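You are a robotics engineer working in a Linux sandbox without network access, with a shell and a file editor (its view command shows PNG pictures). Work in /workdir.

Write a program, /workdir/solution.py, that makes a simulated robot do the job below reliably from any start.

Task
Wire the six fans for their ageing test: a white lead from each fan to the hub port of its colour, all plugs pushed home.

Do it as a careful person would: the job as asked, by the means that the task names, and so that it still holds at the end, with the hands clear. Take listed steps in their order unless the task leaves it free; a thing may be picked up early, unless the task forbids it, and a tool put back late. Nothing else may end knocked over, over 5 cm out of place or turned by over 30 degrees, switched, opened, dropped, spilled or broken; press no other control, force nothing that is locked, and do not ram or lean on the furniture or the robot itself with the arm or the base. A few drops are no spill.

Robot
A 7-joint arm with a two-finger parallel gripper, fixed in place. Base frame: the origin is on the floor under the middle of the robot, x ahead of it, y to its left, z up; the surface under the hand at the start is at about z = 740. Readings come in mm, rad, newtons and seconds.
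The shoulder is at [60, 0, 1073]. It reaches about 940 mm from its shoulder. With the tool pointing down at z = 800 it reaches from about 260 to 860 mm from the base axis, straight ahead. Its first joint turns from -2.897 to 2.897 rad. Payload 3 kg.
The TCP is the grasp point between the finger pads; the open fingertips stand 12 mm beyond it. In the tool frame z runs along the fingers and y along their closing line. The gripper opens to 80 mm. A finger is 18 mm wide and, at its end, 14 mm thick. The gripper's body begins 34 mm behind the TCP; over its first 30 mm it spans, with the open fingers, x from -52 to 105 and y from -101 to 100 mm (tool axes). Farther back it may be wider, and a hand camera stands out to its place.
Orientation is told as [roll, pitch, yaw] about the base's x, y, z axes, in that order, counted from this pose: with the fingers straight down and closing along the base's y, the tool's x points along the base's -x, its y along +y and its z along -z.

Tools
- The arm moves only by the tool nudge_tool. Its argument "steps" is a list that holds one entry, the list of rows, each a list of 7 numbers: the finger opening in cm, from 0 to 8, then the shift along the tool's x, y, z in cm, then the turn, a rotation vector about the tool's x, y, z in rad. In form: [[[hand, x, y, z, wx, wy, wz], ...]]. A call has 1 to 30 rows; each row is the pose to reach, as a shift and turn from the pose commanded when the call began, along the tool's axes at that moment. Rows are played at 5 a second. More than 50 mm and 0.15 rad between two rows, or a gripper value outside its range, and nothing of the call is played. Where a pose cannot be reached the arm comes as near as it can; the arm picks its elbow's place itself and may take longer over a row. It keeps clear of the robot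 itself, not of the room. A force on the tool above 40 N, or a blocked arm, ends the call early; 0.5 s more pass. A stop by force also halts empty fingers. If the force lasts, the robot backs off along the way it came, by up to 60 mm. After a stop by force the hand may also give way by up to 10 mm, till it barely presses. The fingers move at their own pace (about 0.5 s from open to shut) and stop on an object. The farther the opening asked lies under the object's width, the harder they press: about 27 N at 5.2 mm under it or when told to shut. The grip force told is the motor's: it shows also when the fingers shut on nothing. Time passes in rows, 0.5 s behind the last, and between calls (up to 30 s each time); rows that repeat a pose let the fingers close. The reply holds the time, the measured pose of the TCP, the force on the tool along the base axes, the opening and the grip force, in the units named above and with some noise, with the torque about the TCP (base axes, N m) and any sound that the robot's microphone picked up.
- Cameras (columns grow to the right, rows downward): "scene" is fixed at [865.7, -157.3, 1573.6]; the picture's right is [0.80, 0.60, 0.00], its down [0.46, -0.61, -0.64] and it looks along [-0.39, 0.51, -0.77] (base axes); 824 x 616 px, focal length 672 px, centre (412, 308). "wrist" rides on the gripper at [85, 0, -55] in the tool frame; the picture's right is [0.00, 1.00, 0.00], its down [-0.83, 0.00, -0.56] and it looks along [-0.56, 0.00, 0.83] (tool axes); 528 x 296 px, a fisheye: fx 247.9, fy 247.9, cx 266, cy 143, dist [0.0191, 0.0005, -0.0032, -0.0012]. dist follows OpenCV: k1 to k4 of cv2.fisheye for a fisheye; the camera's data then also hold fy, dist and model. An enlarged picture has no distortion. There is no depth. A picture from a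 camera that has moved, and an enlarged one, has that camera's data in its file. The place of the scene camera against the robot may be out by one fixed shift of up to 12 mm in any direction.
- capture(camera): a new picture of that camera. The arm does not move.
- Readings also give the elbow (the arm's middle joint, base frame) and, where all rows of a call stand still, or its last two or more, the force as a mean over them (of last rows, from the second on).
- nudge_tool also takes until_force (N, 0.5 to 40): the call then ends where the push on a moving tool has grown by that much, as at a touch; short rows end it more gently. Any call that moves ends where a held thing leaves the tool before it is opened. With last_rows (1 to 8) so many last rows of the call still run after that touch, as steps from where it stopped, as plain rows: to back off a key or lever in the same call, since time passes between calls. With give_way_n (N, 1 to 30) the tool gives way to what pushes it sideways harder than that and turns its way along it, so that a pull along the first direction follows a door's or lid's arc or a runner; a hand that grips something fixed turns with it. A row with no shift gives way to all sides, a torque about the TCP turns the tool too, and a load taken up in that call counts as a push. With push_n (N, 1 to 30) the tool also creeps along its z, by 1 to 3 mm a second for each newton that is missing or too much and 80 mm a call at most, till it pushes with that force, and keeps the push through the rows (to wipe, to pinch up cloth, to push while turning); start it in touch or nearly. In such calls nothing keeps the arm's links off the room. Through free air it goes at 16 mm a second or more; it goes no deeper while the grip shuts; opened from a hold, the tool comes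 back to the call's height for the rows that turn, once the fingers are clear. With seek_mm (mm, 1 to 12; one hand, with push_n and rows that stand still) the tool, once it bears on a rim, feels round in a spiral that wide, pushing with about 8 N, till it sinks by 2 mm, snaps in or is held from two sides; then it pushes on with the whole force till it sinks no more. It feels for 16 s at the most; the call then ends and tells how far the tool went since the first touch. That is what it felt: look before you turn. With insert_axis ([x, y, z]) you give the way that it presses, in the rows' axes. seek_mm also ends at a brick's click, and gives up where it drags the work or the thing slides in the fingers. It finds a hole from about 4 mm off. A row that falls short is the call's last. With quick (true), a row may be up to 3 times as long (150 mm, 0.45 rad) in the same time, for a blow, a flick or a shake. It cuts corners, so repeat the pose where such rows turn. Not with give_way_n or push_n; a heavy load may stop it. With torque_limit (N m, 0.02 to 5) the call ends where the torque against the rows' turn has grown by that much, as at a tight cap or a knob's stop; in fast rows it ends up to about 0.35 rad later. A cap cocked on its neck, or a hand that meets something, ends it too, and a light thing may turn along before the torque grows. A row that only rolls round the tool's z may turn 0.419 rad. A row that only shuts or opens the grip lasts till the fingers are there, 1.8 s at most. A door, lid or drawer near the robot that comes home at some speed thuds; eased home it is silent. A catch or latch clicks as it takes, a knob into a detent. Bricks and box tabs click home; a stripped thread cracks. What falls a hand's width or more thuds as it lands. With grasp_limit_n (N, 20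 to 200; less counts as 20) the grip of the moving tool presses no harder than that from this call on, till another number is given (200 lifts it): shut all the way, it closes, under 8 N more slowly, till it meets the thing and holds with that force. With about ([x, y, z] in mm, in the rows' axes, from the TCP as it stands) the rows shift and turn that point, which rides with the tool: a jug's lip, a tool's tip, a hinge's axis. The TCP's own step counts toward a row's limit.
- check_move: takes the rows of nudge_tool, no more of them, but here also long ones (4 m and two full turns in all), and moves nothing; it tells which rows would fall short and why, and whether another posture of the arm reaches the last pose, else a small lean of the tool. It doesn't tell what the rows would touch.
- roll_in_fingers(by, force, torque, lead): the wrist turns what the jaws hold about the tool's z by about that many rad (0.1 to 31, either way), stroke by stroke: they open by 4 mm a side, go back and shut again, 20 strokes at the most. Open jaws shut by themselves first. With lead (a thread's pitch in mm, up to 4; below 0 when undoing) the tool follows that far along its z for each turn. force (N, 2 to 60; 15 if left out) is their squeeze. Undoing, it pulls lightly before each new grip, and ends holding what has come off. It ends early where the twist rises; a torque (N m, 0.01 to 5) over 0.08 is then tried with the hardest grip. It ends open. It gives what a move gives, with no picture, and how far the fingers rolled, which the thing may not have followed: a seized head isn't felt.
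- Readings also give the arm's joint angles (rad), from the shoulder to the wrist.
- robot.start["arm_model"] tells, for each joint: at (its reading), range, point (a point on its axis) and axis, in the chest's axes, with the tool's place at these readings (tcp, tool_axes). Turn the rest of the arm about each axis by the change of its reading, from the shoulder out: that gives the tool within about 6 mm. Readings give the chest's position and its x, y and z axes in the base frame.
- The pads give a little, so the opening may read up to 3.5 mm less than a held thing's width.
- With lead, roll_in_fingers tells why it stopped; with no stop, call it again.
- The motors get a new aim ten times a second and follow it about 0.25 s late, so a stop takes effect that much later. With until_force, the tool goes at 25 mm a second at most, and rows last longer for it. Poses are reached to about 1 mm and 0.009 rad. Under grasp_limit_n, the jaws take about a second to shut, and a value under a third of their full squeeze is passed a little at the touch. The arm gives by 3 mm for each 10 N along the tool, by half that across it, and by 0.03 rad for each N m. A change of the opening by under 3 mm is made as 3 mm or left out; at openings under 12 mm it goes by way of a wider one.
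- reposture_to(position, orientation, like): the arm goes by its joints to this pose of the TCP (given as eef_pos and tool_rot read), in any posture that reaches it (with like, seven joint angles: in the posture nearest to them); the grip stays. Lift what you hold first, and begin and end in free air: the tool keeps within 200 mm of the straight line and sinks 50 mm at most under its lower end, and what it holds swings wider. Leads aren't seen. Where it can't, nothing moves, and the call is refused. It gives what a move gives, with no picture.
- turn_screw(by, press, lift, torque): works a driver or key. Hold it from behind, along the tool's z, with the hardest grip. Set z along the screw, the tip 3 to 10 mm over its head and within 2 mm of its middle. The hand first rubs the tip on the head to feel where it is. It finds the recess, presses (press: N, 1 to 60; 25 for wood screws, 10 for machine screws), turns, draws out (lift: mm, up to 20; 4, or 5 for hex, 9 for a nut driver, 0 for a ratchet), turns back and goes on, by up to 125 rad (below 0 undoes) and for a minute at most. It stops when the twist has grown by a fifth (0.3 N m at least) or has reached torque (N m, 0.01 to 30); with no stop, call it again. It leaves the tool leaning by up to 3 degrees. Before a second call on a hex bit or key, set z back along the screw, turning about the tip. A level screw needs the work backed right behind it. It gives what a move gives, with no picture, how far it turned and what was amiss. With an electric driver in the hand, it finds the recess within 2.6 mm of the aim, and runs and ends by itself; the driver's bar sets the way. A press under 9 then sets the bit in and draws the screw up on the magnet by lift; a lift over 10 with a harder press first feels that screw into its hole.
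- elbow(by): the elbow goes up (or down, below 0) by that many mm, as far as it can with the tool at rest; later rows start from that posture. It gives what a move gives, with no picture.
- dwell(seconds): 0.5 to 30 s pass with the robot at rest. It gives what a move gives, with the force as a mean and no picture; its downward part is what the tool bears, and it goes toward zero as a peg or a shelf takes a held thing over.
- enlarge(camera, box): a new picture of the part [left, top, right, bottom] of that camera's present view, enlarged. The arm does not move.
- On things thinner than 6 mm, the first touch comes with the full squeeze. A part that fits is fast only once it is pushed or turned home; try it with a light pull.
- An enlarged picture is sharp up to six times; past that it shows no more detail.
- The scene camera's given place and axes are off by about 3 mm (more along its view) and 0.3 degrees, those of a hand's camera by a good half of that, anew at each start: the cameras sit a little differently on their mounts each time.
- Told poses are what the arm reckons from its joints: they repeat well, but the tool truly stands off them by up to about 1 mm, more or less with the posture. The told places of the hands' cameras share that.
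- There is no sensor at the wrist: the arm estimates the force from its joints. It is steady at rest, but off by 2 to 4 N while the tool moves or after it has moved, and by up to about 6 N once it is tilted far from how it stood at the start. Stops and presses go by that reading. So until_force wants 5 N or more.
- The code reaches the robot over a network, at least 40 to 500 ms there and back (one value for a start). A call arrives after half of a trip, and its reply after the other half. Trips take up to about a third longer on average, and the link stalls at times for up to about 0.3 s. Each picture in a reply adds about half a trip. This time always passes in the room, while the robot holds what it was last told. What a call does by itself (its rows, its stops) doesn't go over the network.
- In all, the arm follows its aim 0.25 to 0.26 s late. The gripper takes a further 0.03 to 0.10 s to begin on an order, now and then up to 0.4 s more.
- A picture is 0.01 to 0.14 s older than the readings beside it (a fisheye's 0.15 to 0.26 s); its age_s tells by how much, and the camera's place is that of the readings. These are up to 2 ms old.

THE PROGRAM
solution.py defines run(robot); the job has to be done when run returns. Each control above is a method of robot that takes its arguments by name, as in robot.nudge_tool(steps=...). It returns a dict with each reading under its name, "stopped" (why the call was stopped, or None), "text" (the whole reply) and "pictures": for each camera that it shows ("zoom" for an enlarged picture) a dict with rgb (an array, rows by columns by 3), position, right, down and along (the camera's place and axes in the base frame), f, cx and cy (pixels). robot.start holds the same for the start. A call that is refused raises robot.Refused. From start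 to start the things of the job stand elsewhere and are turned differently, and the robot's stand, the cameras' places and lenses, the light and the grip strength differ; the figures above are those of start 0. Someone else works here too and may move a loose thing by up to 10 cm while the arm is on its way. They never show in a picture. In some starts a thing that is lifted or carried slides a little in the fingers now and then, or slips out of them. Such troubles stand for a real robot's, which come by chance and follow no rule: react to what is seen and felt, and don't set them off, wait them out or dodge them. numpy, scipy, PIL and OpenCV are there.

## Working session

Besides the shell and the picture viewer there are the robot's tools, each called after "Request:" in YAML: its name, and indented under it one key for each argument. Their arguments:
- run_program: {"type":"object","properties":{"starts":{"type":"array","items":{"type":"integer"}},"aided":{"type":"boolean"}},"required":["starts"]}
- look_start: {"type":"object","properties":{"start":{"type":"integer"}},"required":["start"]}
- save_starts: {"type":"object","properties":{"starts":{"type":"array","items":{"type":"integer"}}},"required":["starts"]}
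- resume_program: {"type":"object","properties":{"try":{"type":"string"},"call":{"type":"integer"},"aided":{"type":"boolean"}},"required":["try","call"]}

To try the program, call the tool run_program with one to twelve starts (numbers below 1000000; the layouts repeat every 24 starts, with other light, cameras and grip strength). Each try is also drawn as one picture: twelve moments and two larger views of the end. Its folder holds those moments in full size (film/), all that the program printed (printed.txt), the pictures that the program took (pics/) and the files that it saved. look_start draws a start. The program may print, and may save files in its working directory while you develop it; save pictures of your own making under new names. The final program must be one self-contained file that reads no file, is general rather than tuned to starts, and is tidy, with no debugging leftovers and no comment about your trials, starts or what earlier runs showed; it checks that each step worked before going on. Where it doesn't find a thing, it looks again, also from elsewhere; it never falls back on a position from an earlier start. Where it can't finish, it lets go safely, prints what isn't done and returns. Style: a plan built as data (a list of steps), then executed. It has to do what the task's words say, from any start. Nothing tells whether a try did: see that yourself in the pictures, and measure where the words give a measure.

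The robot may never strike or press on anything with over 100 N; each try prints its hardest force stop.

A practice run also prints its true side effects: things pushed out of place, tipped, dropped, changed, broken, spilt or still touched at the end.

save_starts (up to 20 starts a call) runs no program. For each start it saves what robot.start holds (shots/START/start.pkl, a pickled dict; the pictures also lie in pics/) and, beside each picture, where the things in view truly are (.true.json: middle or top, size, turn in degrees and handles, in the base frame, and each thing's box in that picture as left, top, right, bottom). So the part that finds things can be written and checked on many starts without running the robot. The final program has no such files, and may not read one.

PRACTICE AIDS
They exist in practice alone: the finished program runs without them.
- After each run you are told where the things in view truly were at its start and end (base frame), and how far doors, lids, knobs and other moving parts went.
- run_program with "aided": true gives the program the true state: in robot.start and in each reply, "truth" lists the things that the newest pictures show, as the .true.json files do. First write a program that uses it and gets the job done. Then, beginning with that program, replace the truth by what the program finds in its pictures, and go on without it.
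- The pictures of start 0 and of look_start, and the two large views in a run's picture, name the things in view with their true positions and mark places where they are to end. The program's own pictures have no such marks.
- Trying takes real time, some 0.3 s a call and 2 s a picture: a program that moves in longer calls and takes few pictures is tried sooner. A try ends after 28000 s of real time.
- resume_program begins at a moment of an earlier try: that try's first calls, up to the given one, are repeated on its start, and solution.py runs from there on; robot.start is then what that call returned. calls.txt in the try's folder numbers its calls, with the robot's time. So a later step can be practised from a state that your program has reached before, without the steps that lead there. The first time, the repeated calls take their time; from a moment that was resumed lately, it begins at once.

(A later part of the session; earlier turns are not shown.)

View /workdir/tmp/m0.png

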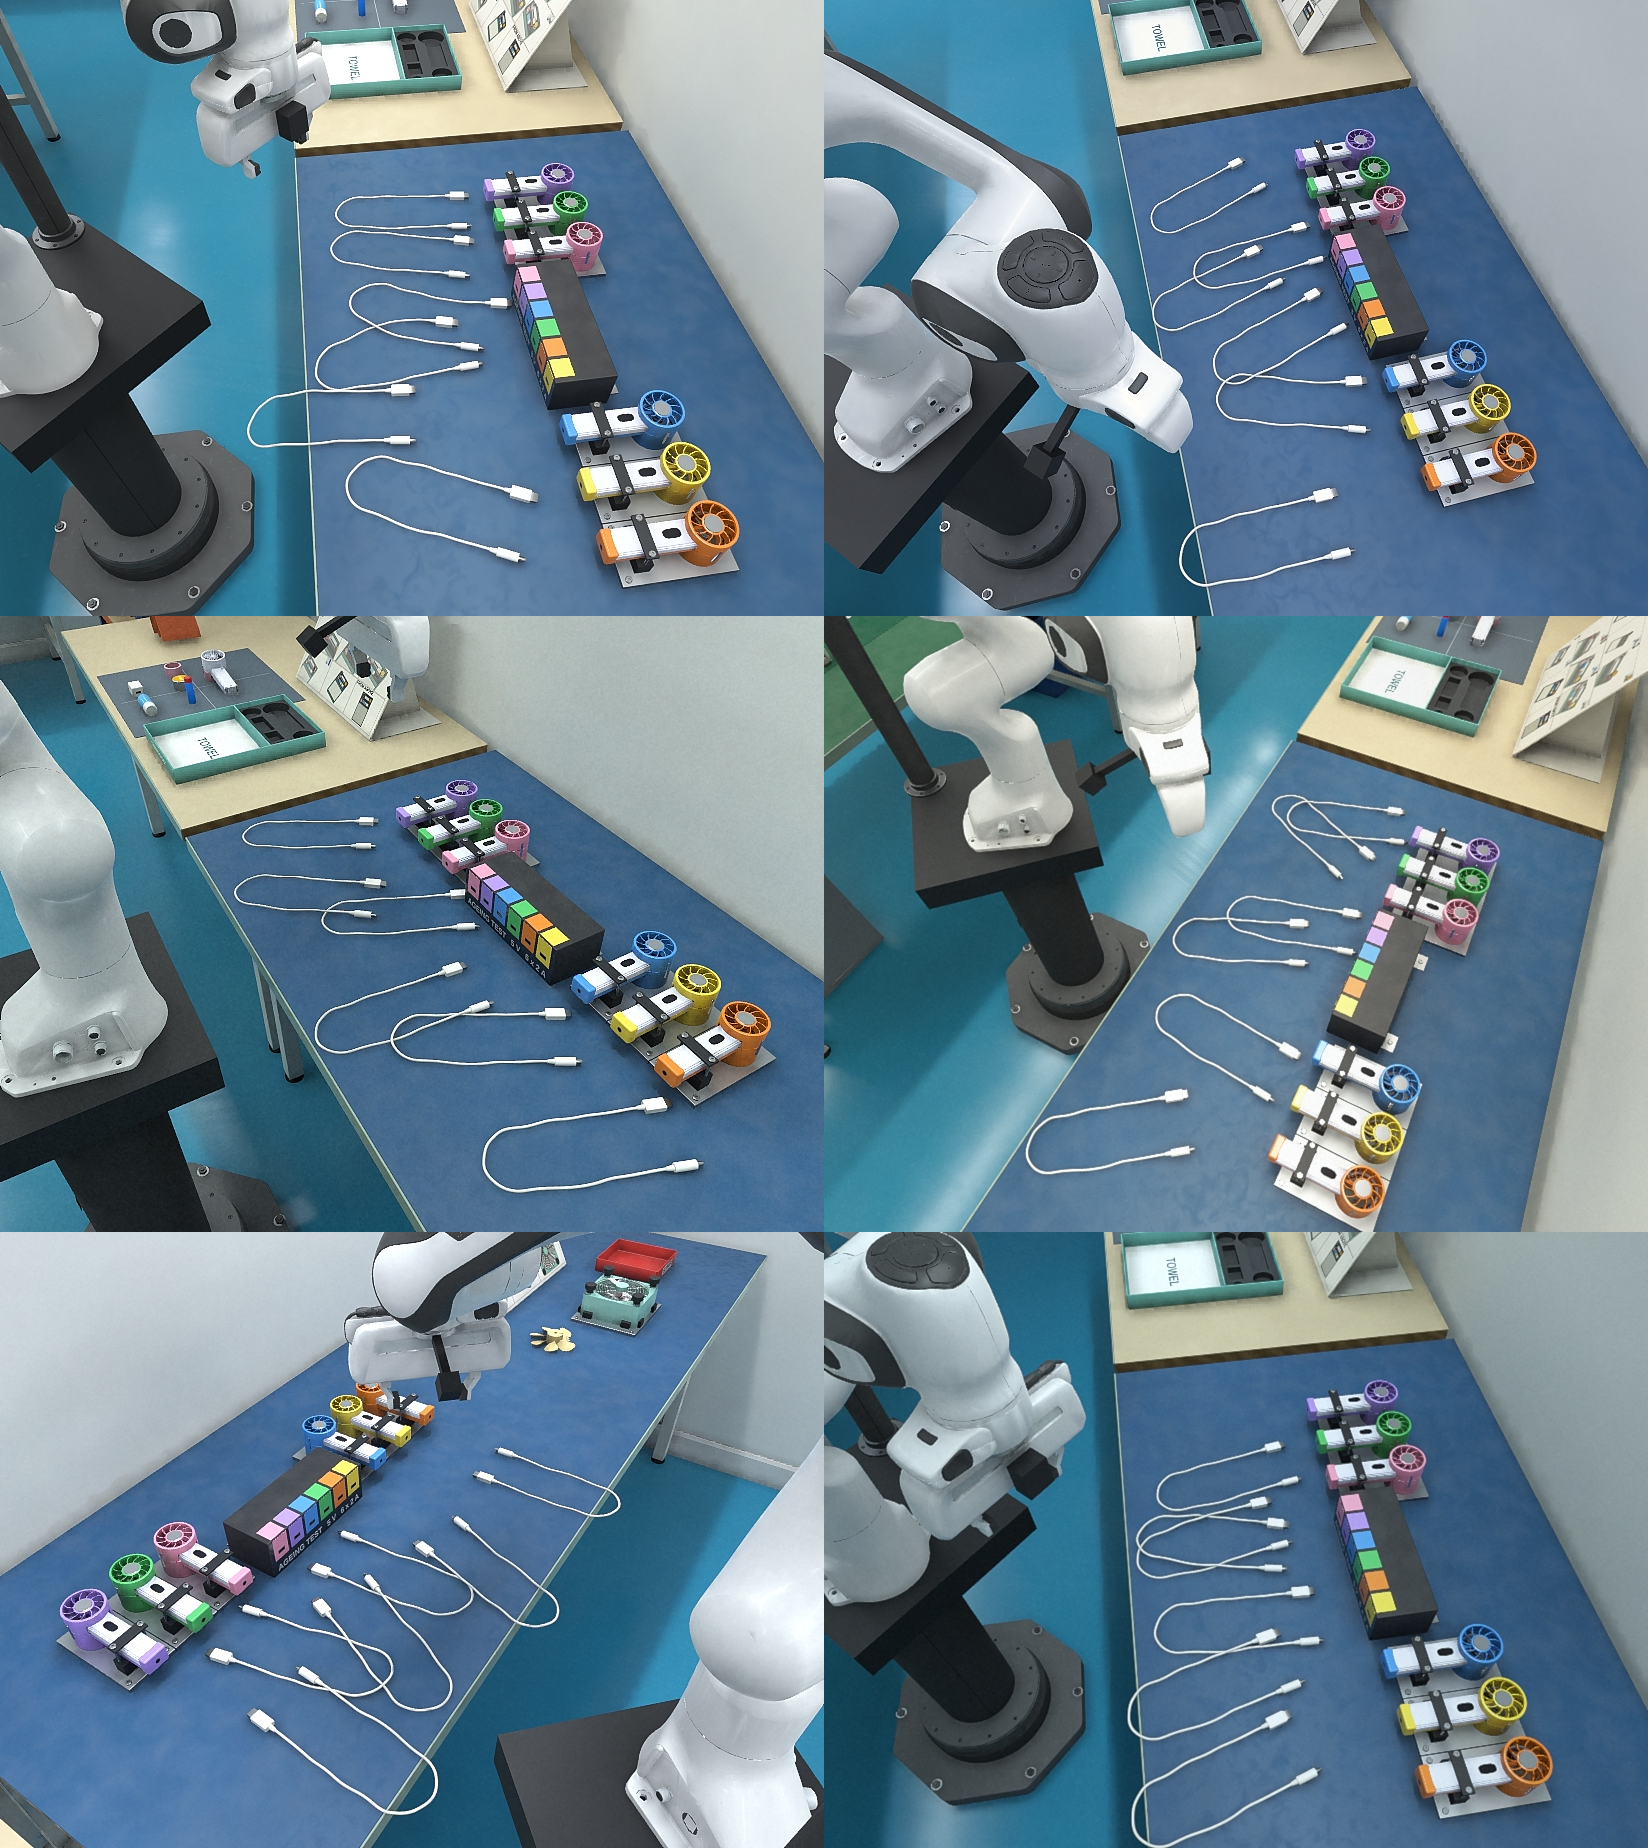

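View /workdir/tmp/m1.png

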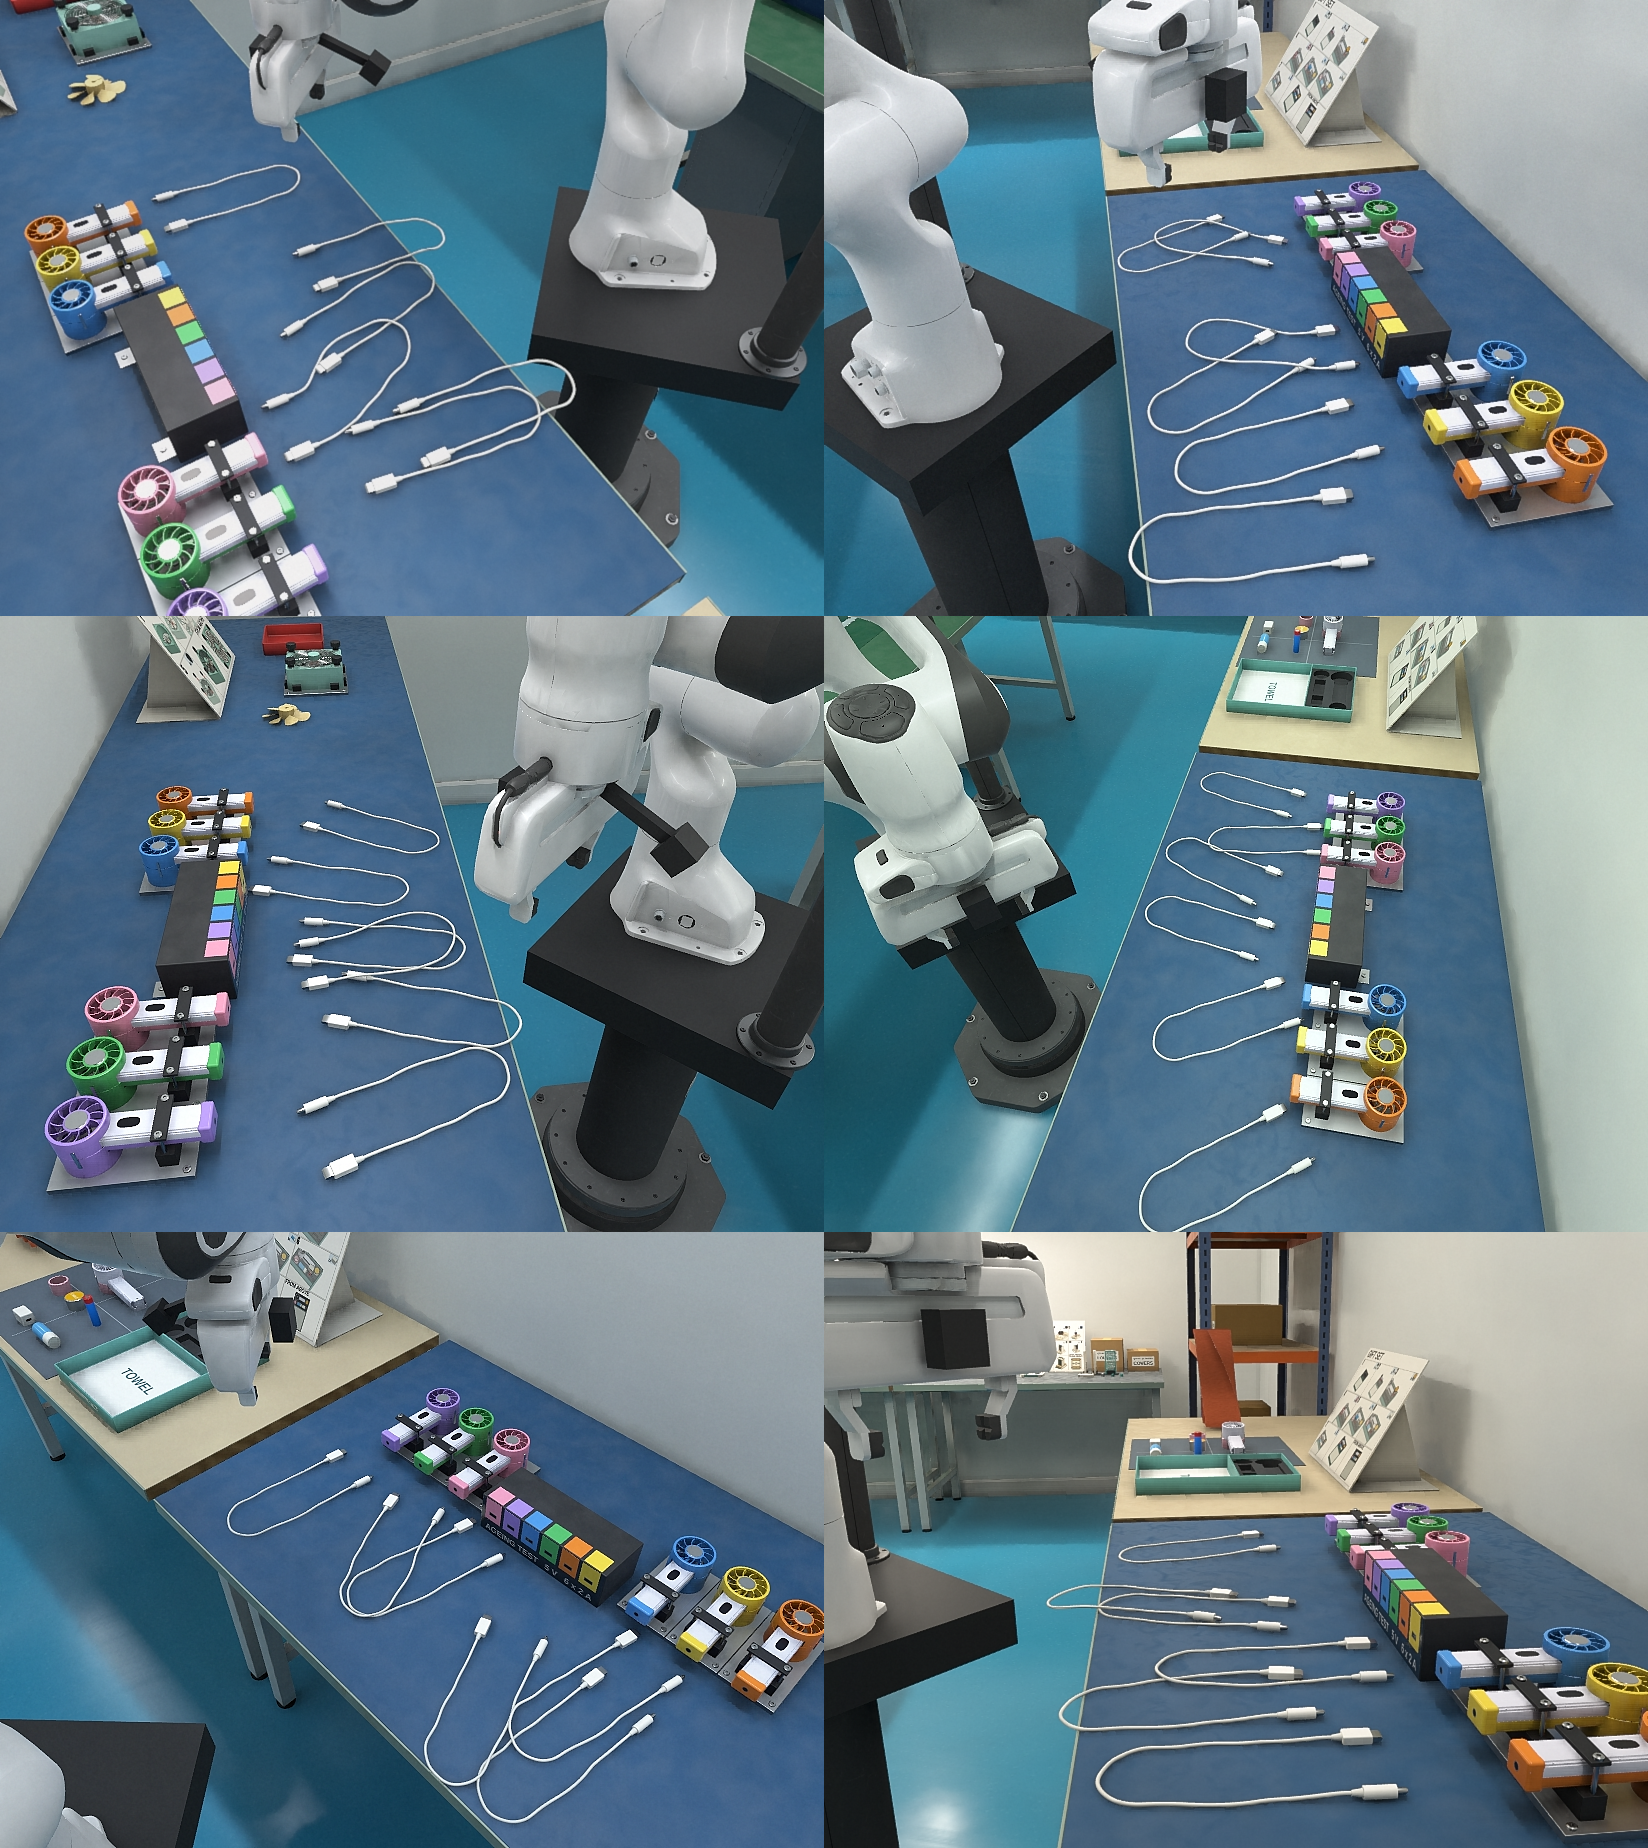

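View /workdir/tmp/m2.png

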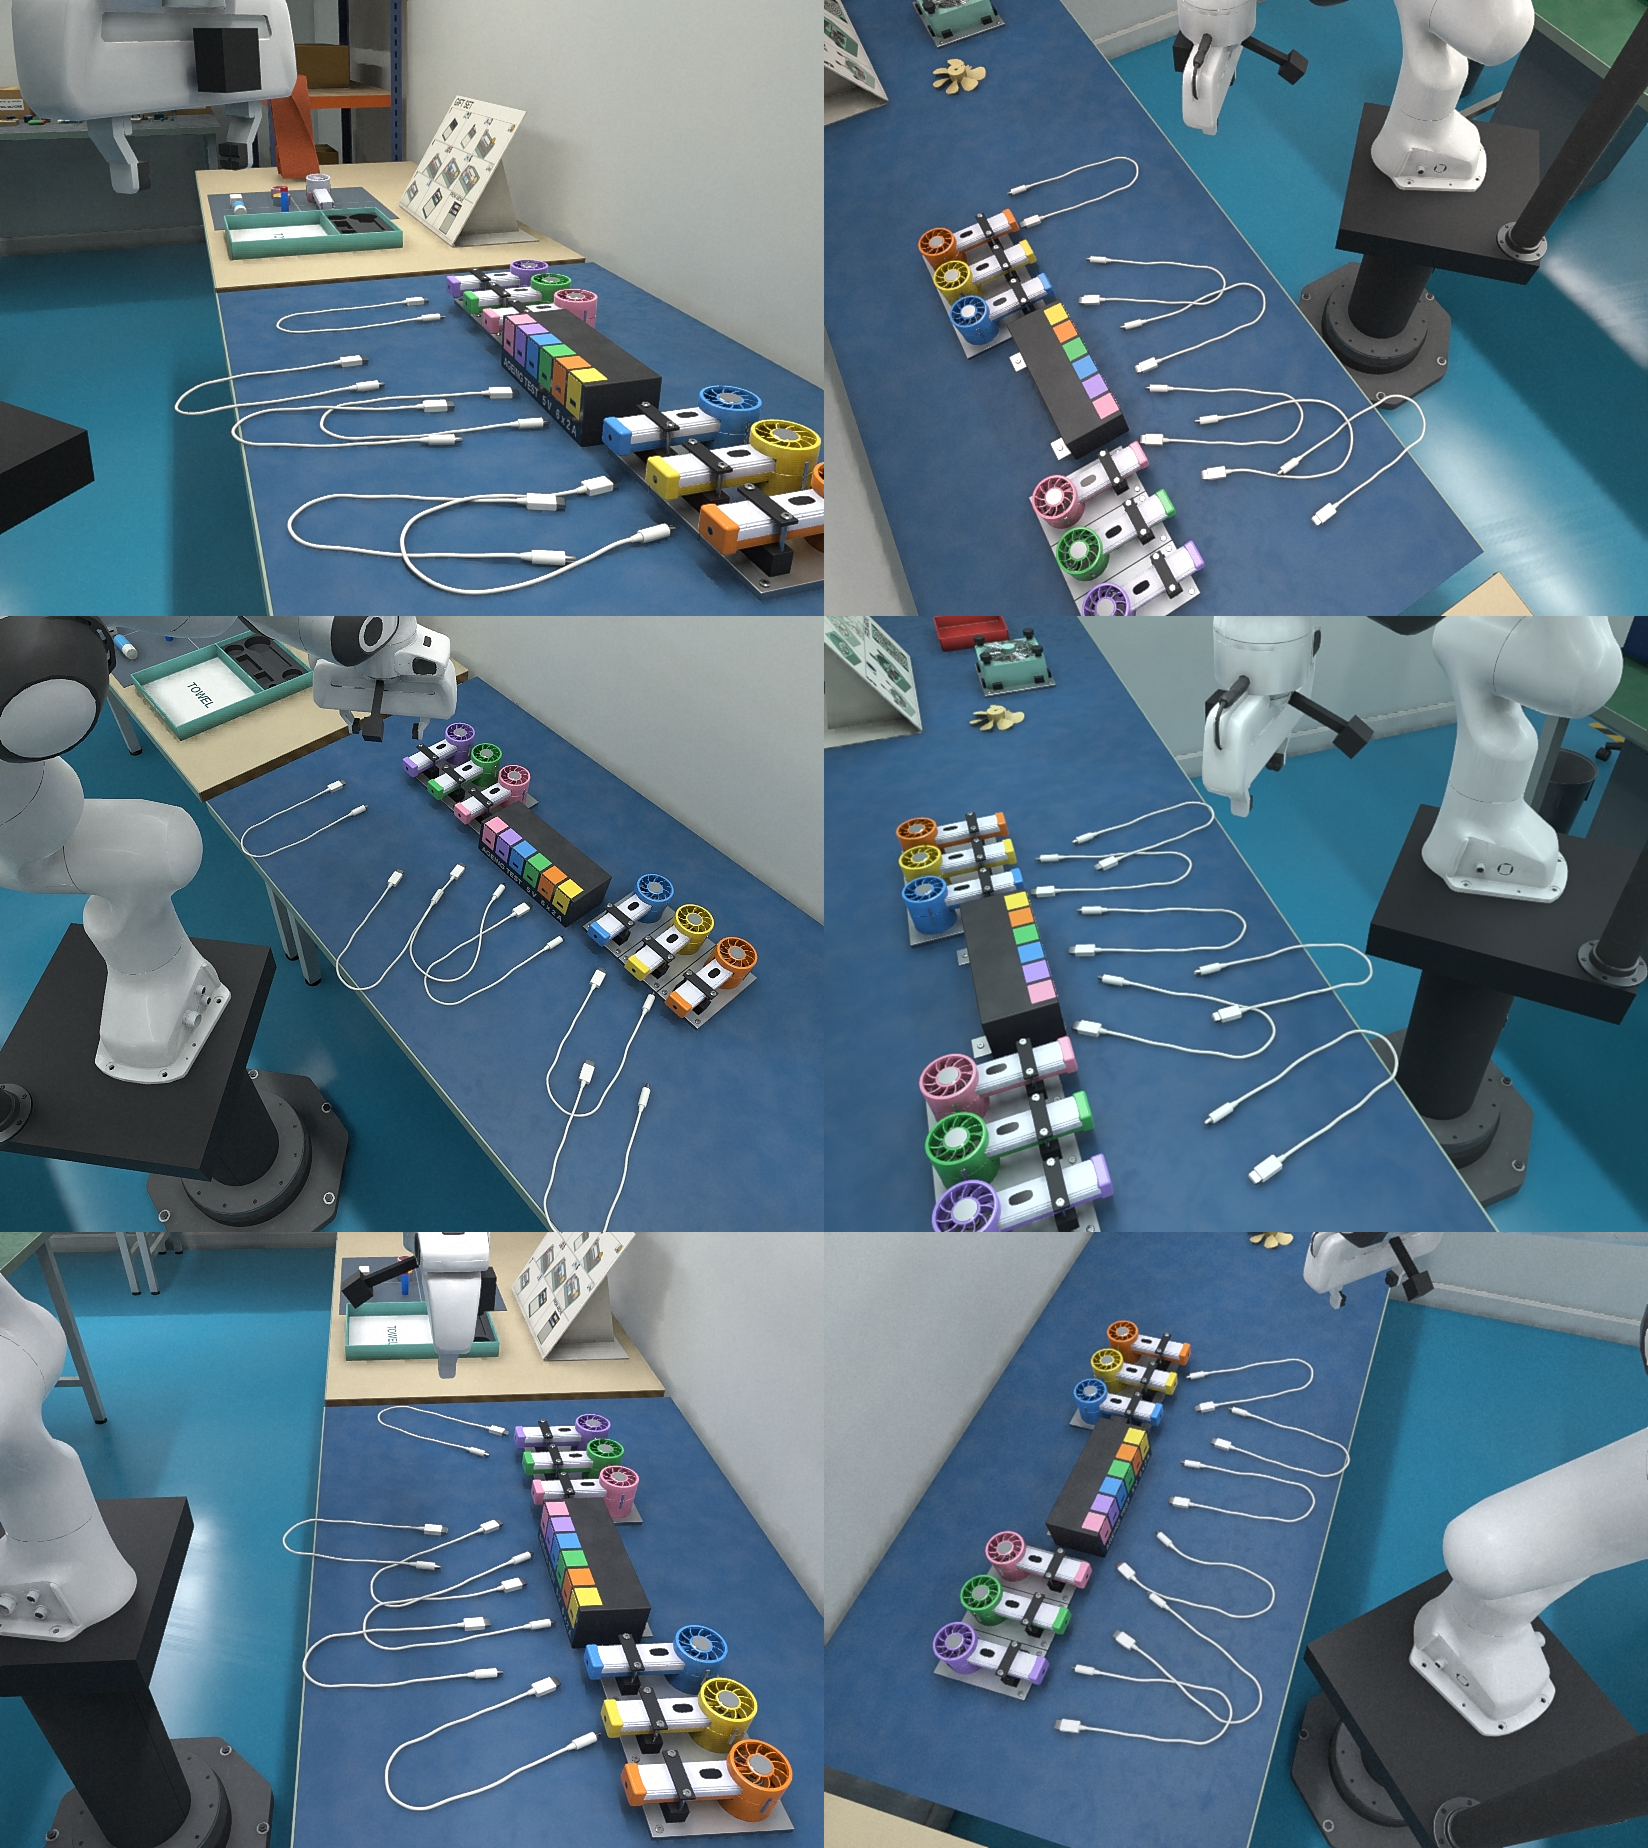

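View /workdir/tmp/m3.png

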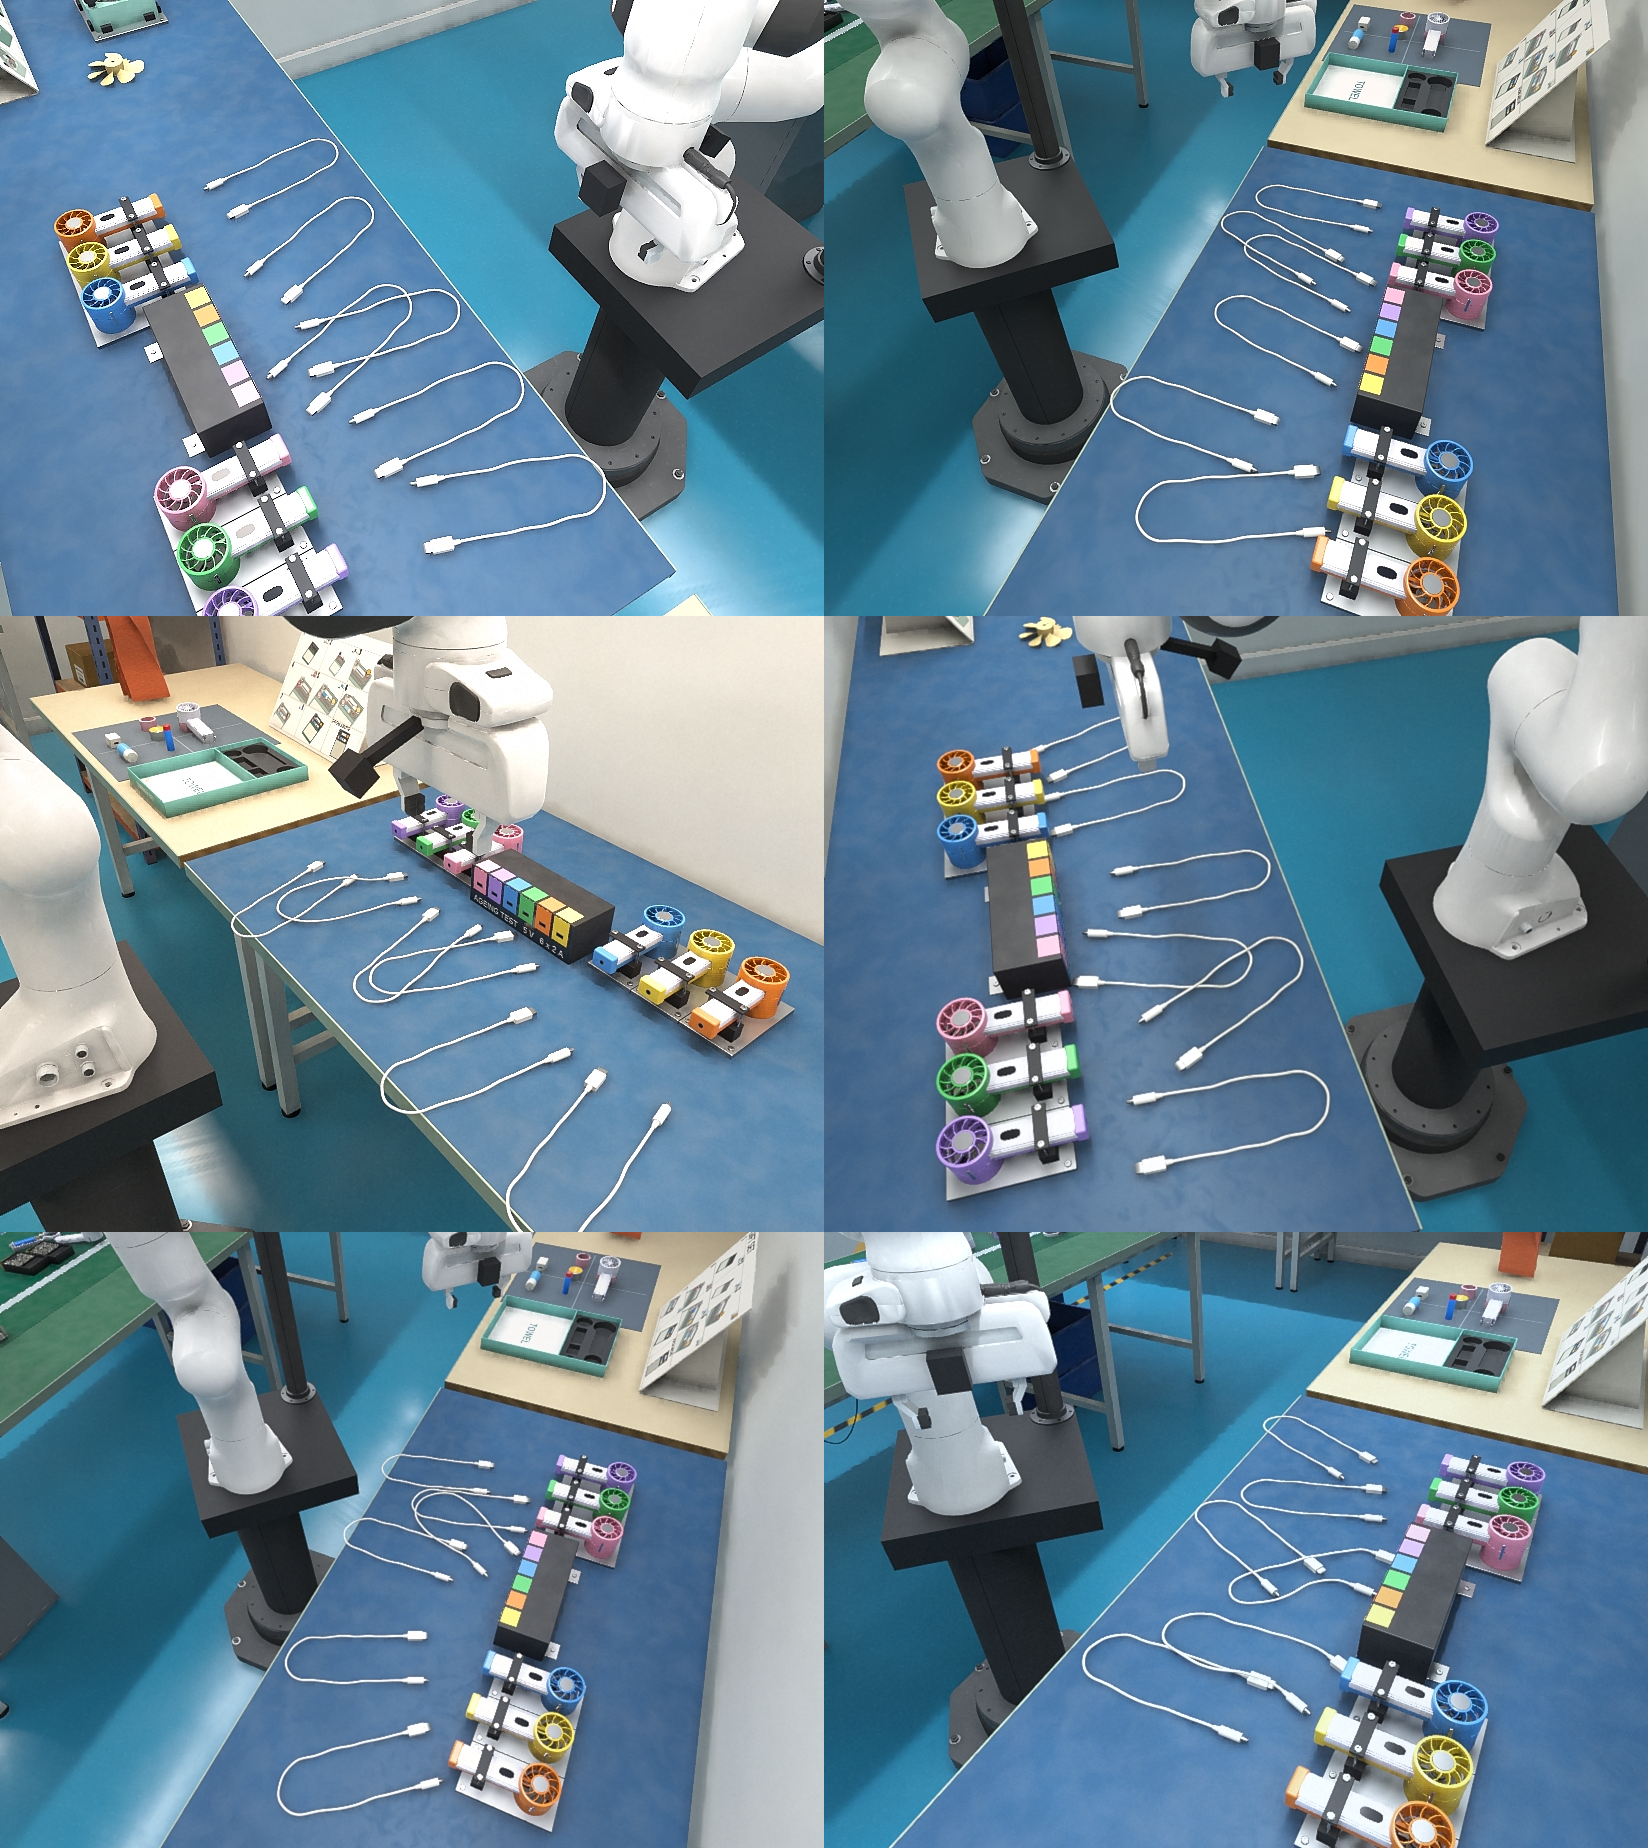

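```bash
cd /workdir; cat > solution.py <<'EOF'
import numpy as np, json, pickle
def run(robot):
    print(json.dumps(robot.start.get('truth'))[:600])
    for box in [(220,220,380,340),(50,280,260,440),(290,130,450,260),(190,320,400,480),(230,470,290,515),(280,420,340,465)]:
        r=robot.enlarge(camera='scene',box=list(box))
        p=r['pictures']['zoom']
        print({a:(b if a!='rgb' else b.shape) for a,b in p.items()})
        print(r['text'])
        t=r.get('truth')
        for x in (t['things'] if isinstance(t,dict) else t): print(x)
EOF
```

```text
(no output)
```

Request:
run_program:
  starts: [4]
  aided: true

```text
start 4: the program ran to its end; ended at 2 s after 6 calls; force stops 0; side effects: none; picture: runs/003_start4/film.png
truly, at the start (base frame, mm): test lead middle [170.0, 378.0, 742.0]; flat plug middle [246.0, 499.0, 744.0], turned -49.0 degrees; round plug middle [301.0, 436.0, 745.0], turned -49.0 degrees; test lead middle [320.0, 410.0, 743.0]; flat plug middle [356.0, 548.0, 744.0], turned -32.0 degrees; round plug middle [428.0, 503.0, 745.0], turned -32.0 degrees; test lead middle [304.0, 313.0, 743.0]; flat plug middle [414.0, 404.0, 745.0], turned -66.0 degrees; round plug middle [447.0, 325.0, 745.0], turned -69.0 degrees; test lead middle [435.0, 265.0, 742.0]; flat plug middle [487.0, 398.0, 744.0], turned -38.0 degrees; round plug middle [553.0, 345.0, 745.0], turned -39.0 degrees; test lead middle [402.0, 133.0, 743.0]; flat plug middle [500.0, 233.0, 745.0], turned -60.0 degrees; round plug middle [545.0, 161.0, 745.0], turned -64.0 degrees; test lead middle [589.0, -38.0, 742.0]
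truly, at the end (base frame, mm): test lead middle [170.0, 378.0, 742.0]; flat plug middle [246.0, 499.0, 744.0], turned -49.0 degrees; round plug middle [301.0, 436.0, 745.0], turned -49.0 degrees; test lead middle [320.0, 410.0, 743.0]; flat plug middle [356.0, 548.0, 744.0], turned -32.0 degrees; round plug middle [428.0, 503.0, 745.0], turned -32.0 degrees; test lead middle [304.0, 313.0, 743.0]; flat plug middle [414.0, 404.0, 745.0], turned -66.0 degrees; round plug middle [447.0, 325.0, 745.0], turned -69.0 degrees; test lead middle [435.0, 265.0, 742.0]; flat plug middle [487.0, 398.0, 744.0], turned -38.0 degrees; round plug middle [553.0, 345.0, 745.0], turned -39.0 degrees; test lead middle [402.0, 133.0, 743.0]; flat plug middle [500.0, 233.0, 745.0], turned -60.0 degrees; round plug middle [545.0, 161.0, 745.0], turned -64.0 degrees; test lead middle [589.0, -38.0, 742.0]
 824, 3)}
13.69 times; it has an f, cx and cy of its own
{'name': 'test lead', 'centre': [170.0, 378.0, 742.0], 'corners': [[226.0, 482.0, 744.0], [91.0, 346.0, 741.0], [127.0, 302.0, 741.0], [281.0, 418.0, 745.0]], 'top_z': 746.0}
{'name': 'flat plug', 'centre': [246.0, 499.0, 744.0], 'size': [16.0, 9.0, 36.0], 'yaw': -49.0, 'tilt': 90, 'foot_top_z': [740.0, 749.0]}
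{'name': 'round plug', 'centre': [301.0, 436.0, 745.0], 'size': [11.0, 11.0, 36.0], 'yaw': -49.0, 'tilt': 90, 'foot_top_z': [740.0, 751.0]}
{'name': 'test lead', 'centre': [320.0, 410.0, 743.0], 'corners': [[414.0, 481.0, 745.0], [342.0, 526.0, 744.0], [255.0, 356.0, 745.0], [302.0, 324.0, 743.0]], 'top_z': 746.0}
{'name': 'flat plug', 'centre': [356.0, 548.0, 744.0], 'size': [16.0, 9.0, 36.0], 'yaw': -32.0, 'tilt': 90, 'foot_top_z': [740.0, 749.0]}
{'name': 'round plug', 'centre': [428.0, 503.0, 745.0], 'size': [11.0, 11.0, 36.0], 'yaw': -32.0, 'tilt': 90, 'foot_top_z': [740.0, 751.0]}
{'name': 'test lead', 'centre': [304.0, 313.0, 743.0], 'corners': [[391.0, 393.0, 746.0], [219.0, 308.0, 742.0], [239.0, 255.0, 742.0], [422.0, 316.0, 745.0]], 'top_z': 746.0}
{'name': 'flat plug', 'centre': [414.0, 404.0, 745.0], 'size': [16.0, 9.0, 36.0], 'yaw': -66.0, 'tilt': 88, 'foot_top_z': [740.0, 750.0]}
{'name': 'round plug', 'centre': [447.0, 325.0, 745.0], 'size': [11.0, 11.0, 36.0], 'yaw': -69.0, 'tilt': 90, 'foot_top_z': [740.0, 751.0]}
{'name': 'test lead', 'centre': [435.0, 265.0, 742.0], 'corners': [[536.0, 324.0, 745.0], [471.0, 377.0, 744.0], [363.0, 220.0, 742.0], [405.0, 182.0, 742.0]], 'top_z': 746.0}
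{'name': 'flat plug', 'centre': [487.0, 398.0, 744.0], 'size': [16.0, 9.0, 36.0], 'yaw': -38.0, 'tilt': 90, 'foot_top_z': [740.0, 749.0]}
{'name': 'round plug', 'centre': [553.0, 345.0, 745.0], 'size': [11.0, 11.0, 36.0], 'yaw': -39.0, 'tilt': 90, 'foot_top_z': [740.0, 751.0]}
{'name': 'test lead', 'centre': [402.0, 133.0, 743.0], 'corners': [[478.0, 220.0, 745.0], [317.0, 116.0, 740.0], [341.0, 69.0, 739.0], [521.0, 150.0, 745.0]], 'top_z': 746.0}
{'name': 'flat plug', 'centre': [500.0, 233.0, 745.0], 'size': [16.0, 9.0, 36.0], 'yaw': -60.0, 'tilt': 89, 'foot_top_z': [740.0, 750.0]}
{'name': 'round plug', 'centre': [545.0, 161.0, 745.0], 'size': [11.0, 11.0, 36.0], 'yaw': -64.0, 'tilt': 90, 'foot_top_z': [740.0, 751.0]}
{'name': 'test lead', 'centre': [589.0, -38.0, 742.0], 'corners': [[695.0, 14.0, 745.0], [634.0, 71.0, 744.0], [514.0, -78.0, 741.0], [554.0, -118.0, 741.0]], 'top_z': 746.0}
```

```bash
cd /workdir; ls -R runs/003_start4 | head -50; head -c 1800 runs/003_start4/printed.txt; grep -o "'name': '[a-z ]*'" runs/003_start4/printed.txt | sort | uniq -c; cat > tmp/mont.py <<'EOF'
import sys
from PIL import Image
def mont(files,out,cols=2,scale=1.0):
    ims=[Image.open(f).convert('RGB') if isinstance(f,str) else Image.fromarray(f) for f in files]
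    ims=[i.resize((int(i.width*scale),int(i.height*scale)),Image.LANCZOS) for i in ims]
    w=max(i.width for i in ims);h=max(i.height for i in ims)
    W=Image.new('RGB',(w*cols,h*((len(ims)+cols-1)//cols)))
    for k,i in enumerate(ims): W.paste(i,((k%cols)*w,(k//cols)*h))
    W.save(out)
if __name__=='__main__':
    mont(sys.argv[4:],sys.argv[1],int(sys.argv[2]),float(sys.argv[3]))
EOF
python3 tmp/mont.py tmp/a.png 2 1 runs/003_start4/pics/*zoom*.png
```

```text
runs/003_start4:
calls.txt
film
film.png
pics
printed.txt
solution.py

runs/003_start4/film:
00_0s.png
01_0s.png
02_0s.png
03_0s.png
04_0s.png
05_0s.png
06_2s.png
07_2s.png
08_2s.png
09_2s.png
10_2s.png
11_2s.png

runs/003_start4/pics:
000_scene.json
000_scene.png
000_wrist.json
000_wrist.png
001_zoom.json
001_zoom.png
002_zoom.json
002_zoom.png
003_zoom.json
003_zoom.png
004_zoom.json
004_zoom.png
005_zoom.json
005_zoom.png
006_zoom.json
006_zoom.png
[{"name": "test lead", "centre": [170.0, 378.0, 742.0], "corners": [[226.0, 482.0, 744.0], [91.0, 346.0, 741.0], [127.0, 302.0, 741.0], [281.0, 418.0, 745.0]], "top_z": 746.0}, {"name": "flat plug", "centre": [246.0, 499.0, 744.0], "size": [16.0, 9.0, 36.0], "yaw": -49.0, "tilt": 90, "foot_top_z": [740.0, 749.0]}, {"name": "round plug", "centre": [301.0, 436.0, 745.0], "size": [11.0, 11.0, 36.0], "yaw": -49.0, "tilt": 90, "foot_top_z": [740.0, 751.0]}, {"name": "test lead", "centre": [320.0, 410.0, 743.0], "corners": [[414.0, 481.0, 745.0], [342.0, 526.0, 744.0], [255.0, 356.0, 745.0], [302.0,
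{'position': array([-258.8,  413.8, 1496.5]), 'right': array([-0.2099, -0.9777,  0.    ]), 'down': array([-0.6754,  0.145 , -0.723 ]), 'along': array([ 0.7069, -0.1518, -0.6908]), 'f': 3520.7, 'cx': 986.9, 'cy': 451.7, 'age_s': 0.101, 'rgb': (616, 824, 3)}
5.13 times; it has an f, cx and cy of its own
{'name': 'test lead', 'centre': [170.0, 378.0, 742.0], 'corners': [[226.0, 482.0, 744.0], [91.0, 346.0, 741.0], [127.0, 302.0, 741.0], [281.0, 418.0, 745.0]], 'top_z': 746.0}
{'name': 'flat plug', 'centre': [246.0, 499.0, 744.0], 'size': [16.0, 9.0, 36.0], 'yaw': -49.0, 'tilt': 90, 'foot_top_z': [740.0, 749.0]}
{'name': 'round plug', 'centre': [301.0, 436.0, 745.0], 'size': [11.0, 11.0, 36.0], 'yaw': -49.0, 'tilt': 90, 'foot_top_z': [740.0, 751.0]}
{'name': 'test lead', 'centre': [320.0, 410.0, 743.0], 'corners': [[414.0, 481.0, 745.0], [342.0, 526.0, 744.0], [255.0, 356.0, 745.0], [302.0, 324.0, 743.0]], 'top_z': 746.0}
{'name': 'flat plug', 'centre': [356.0, 548.0, 744.0], 'size': [16.0, 9.0, 36.0], 'yaw': -32.0, 'tilt': 90, 'foot_top_z': [740.0, 749.0]}
{'name': 'round plug', 'centre': [428.0, 503.0, 745.0], 'size': [11.0, 11.0, 36.0], 'yaw': -32.0, 'tilt': 90, 'foot_top_z': [740.     30 'name': 'flat plug'
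     30 'name': 'round plug'
     36 'name': 'test lead'
```

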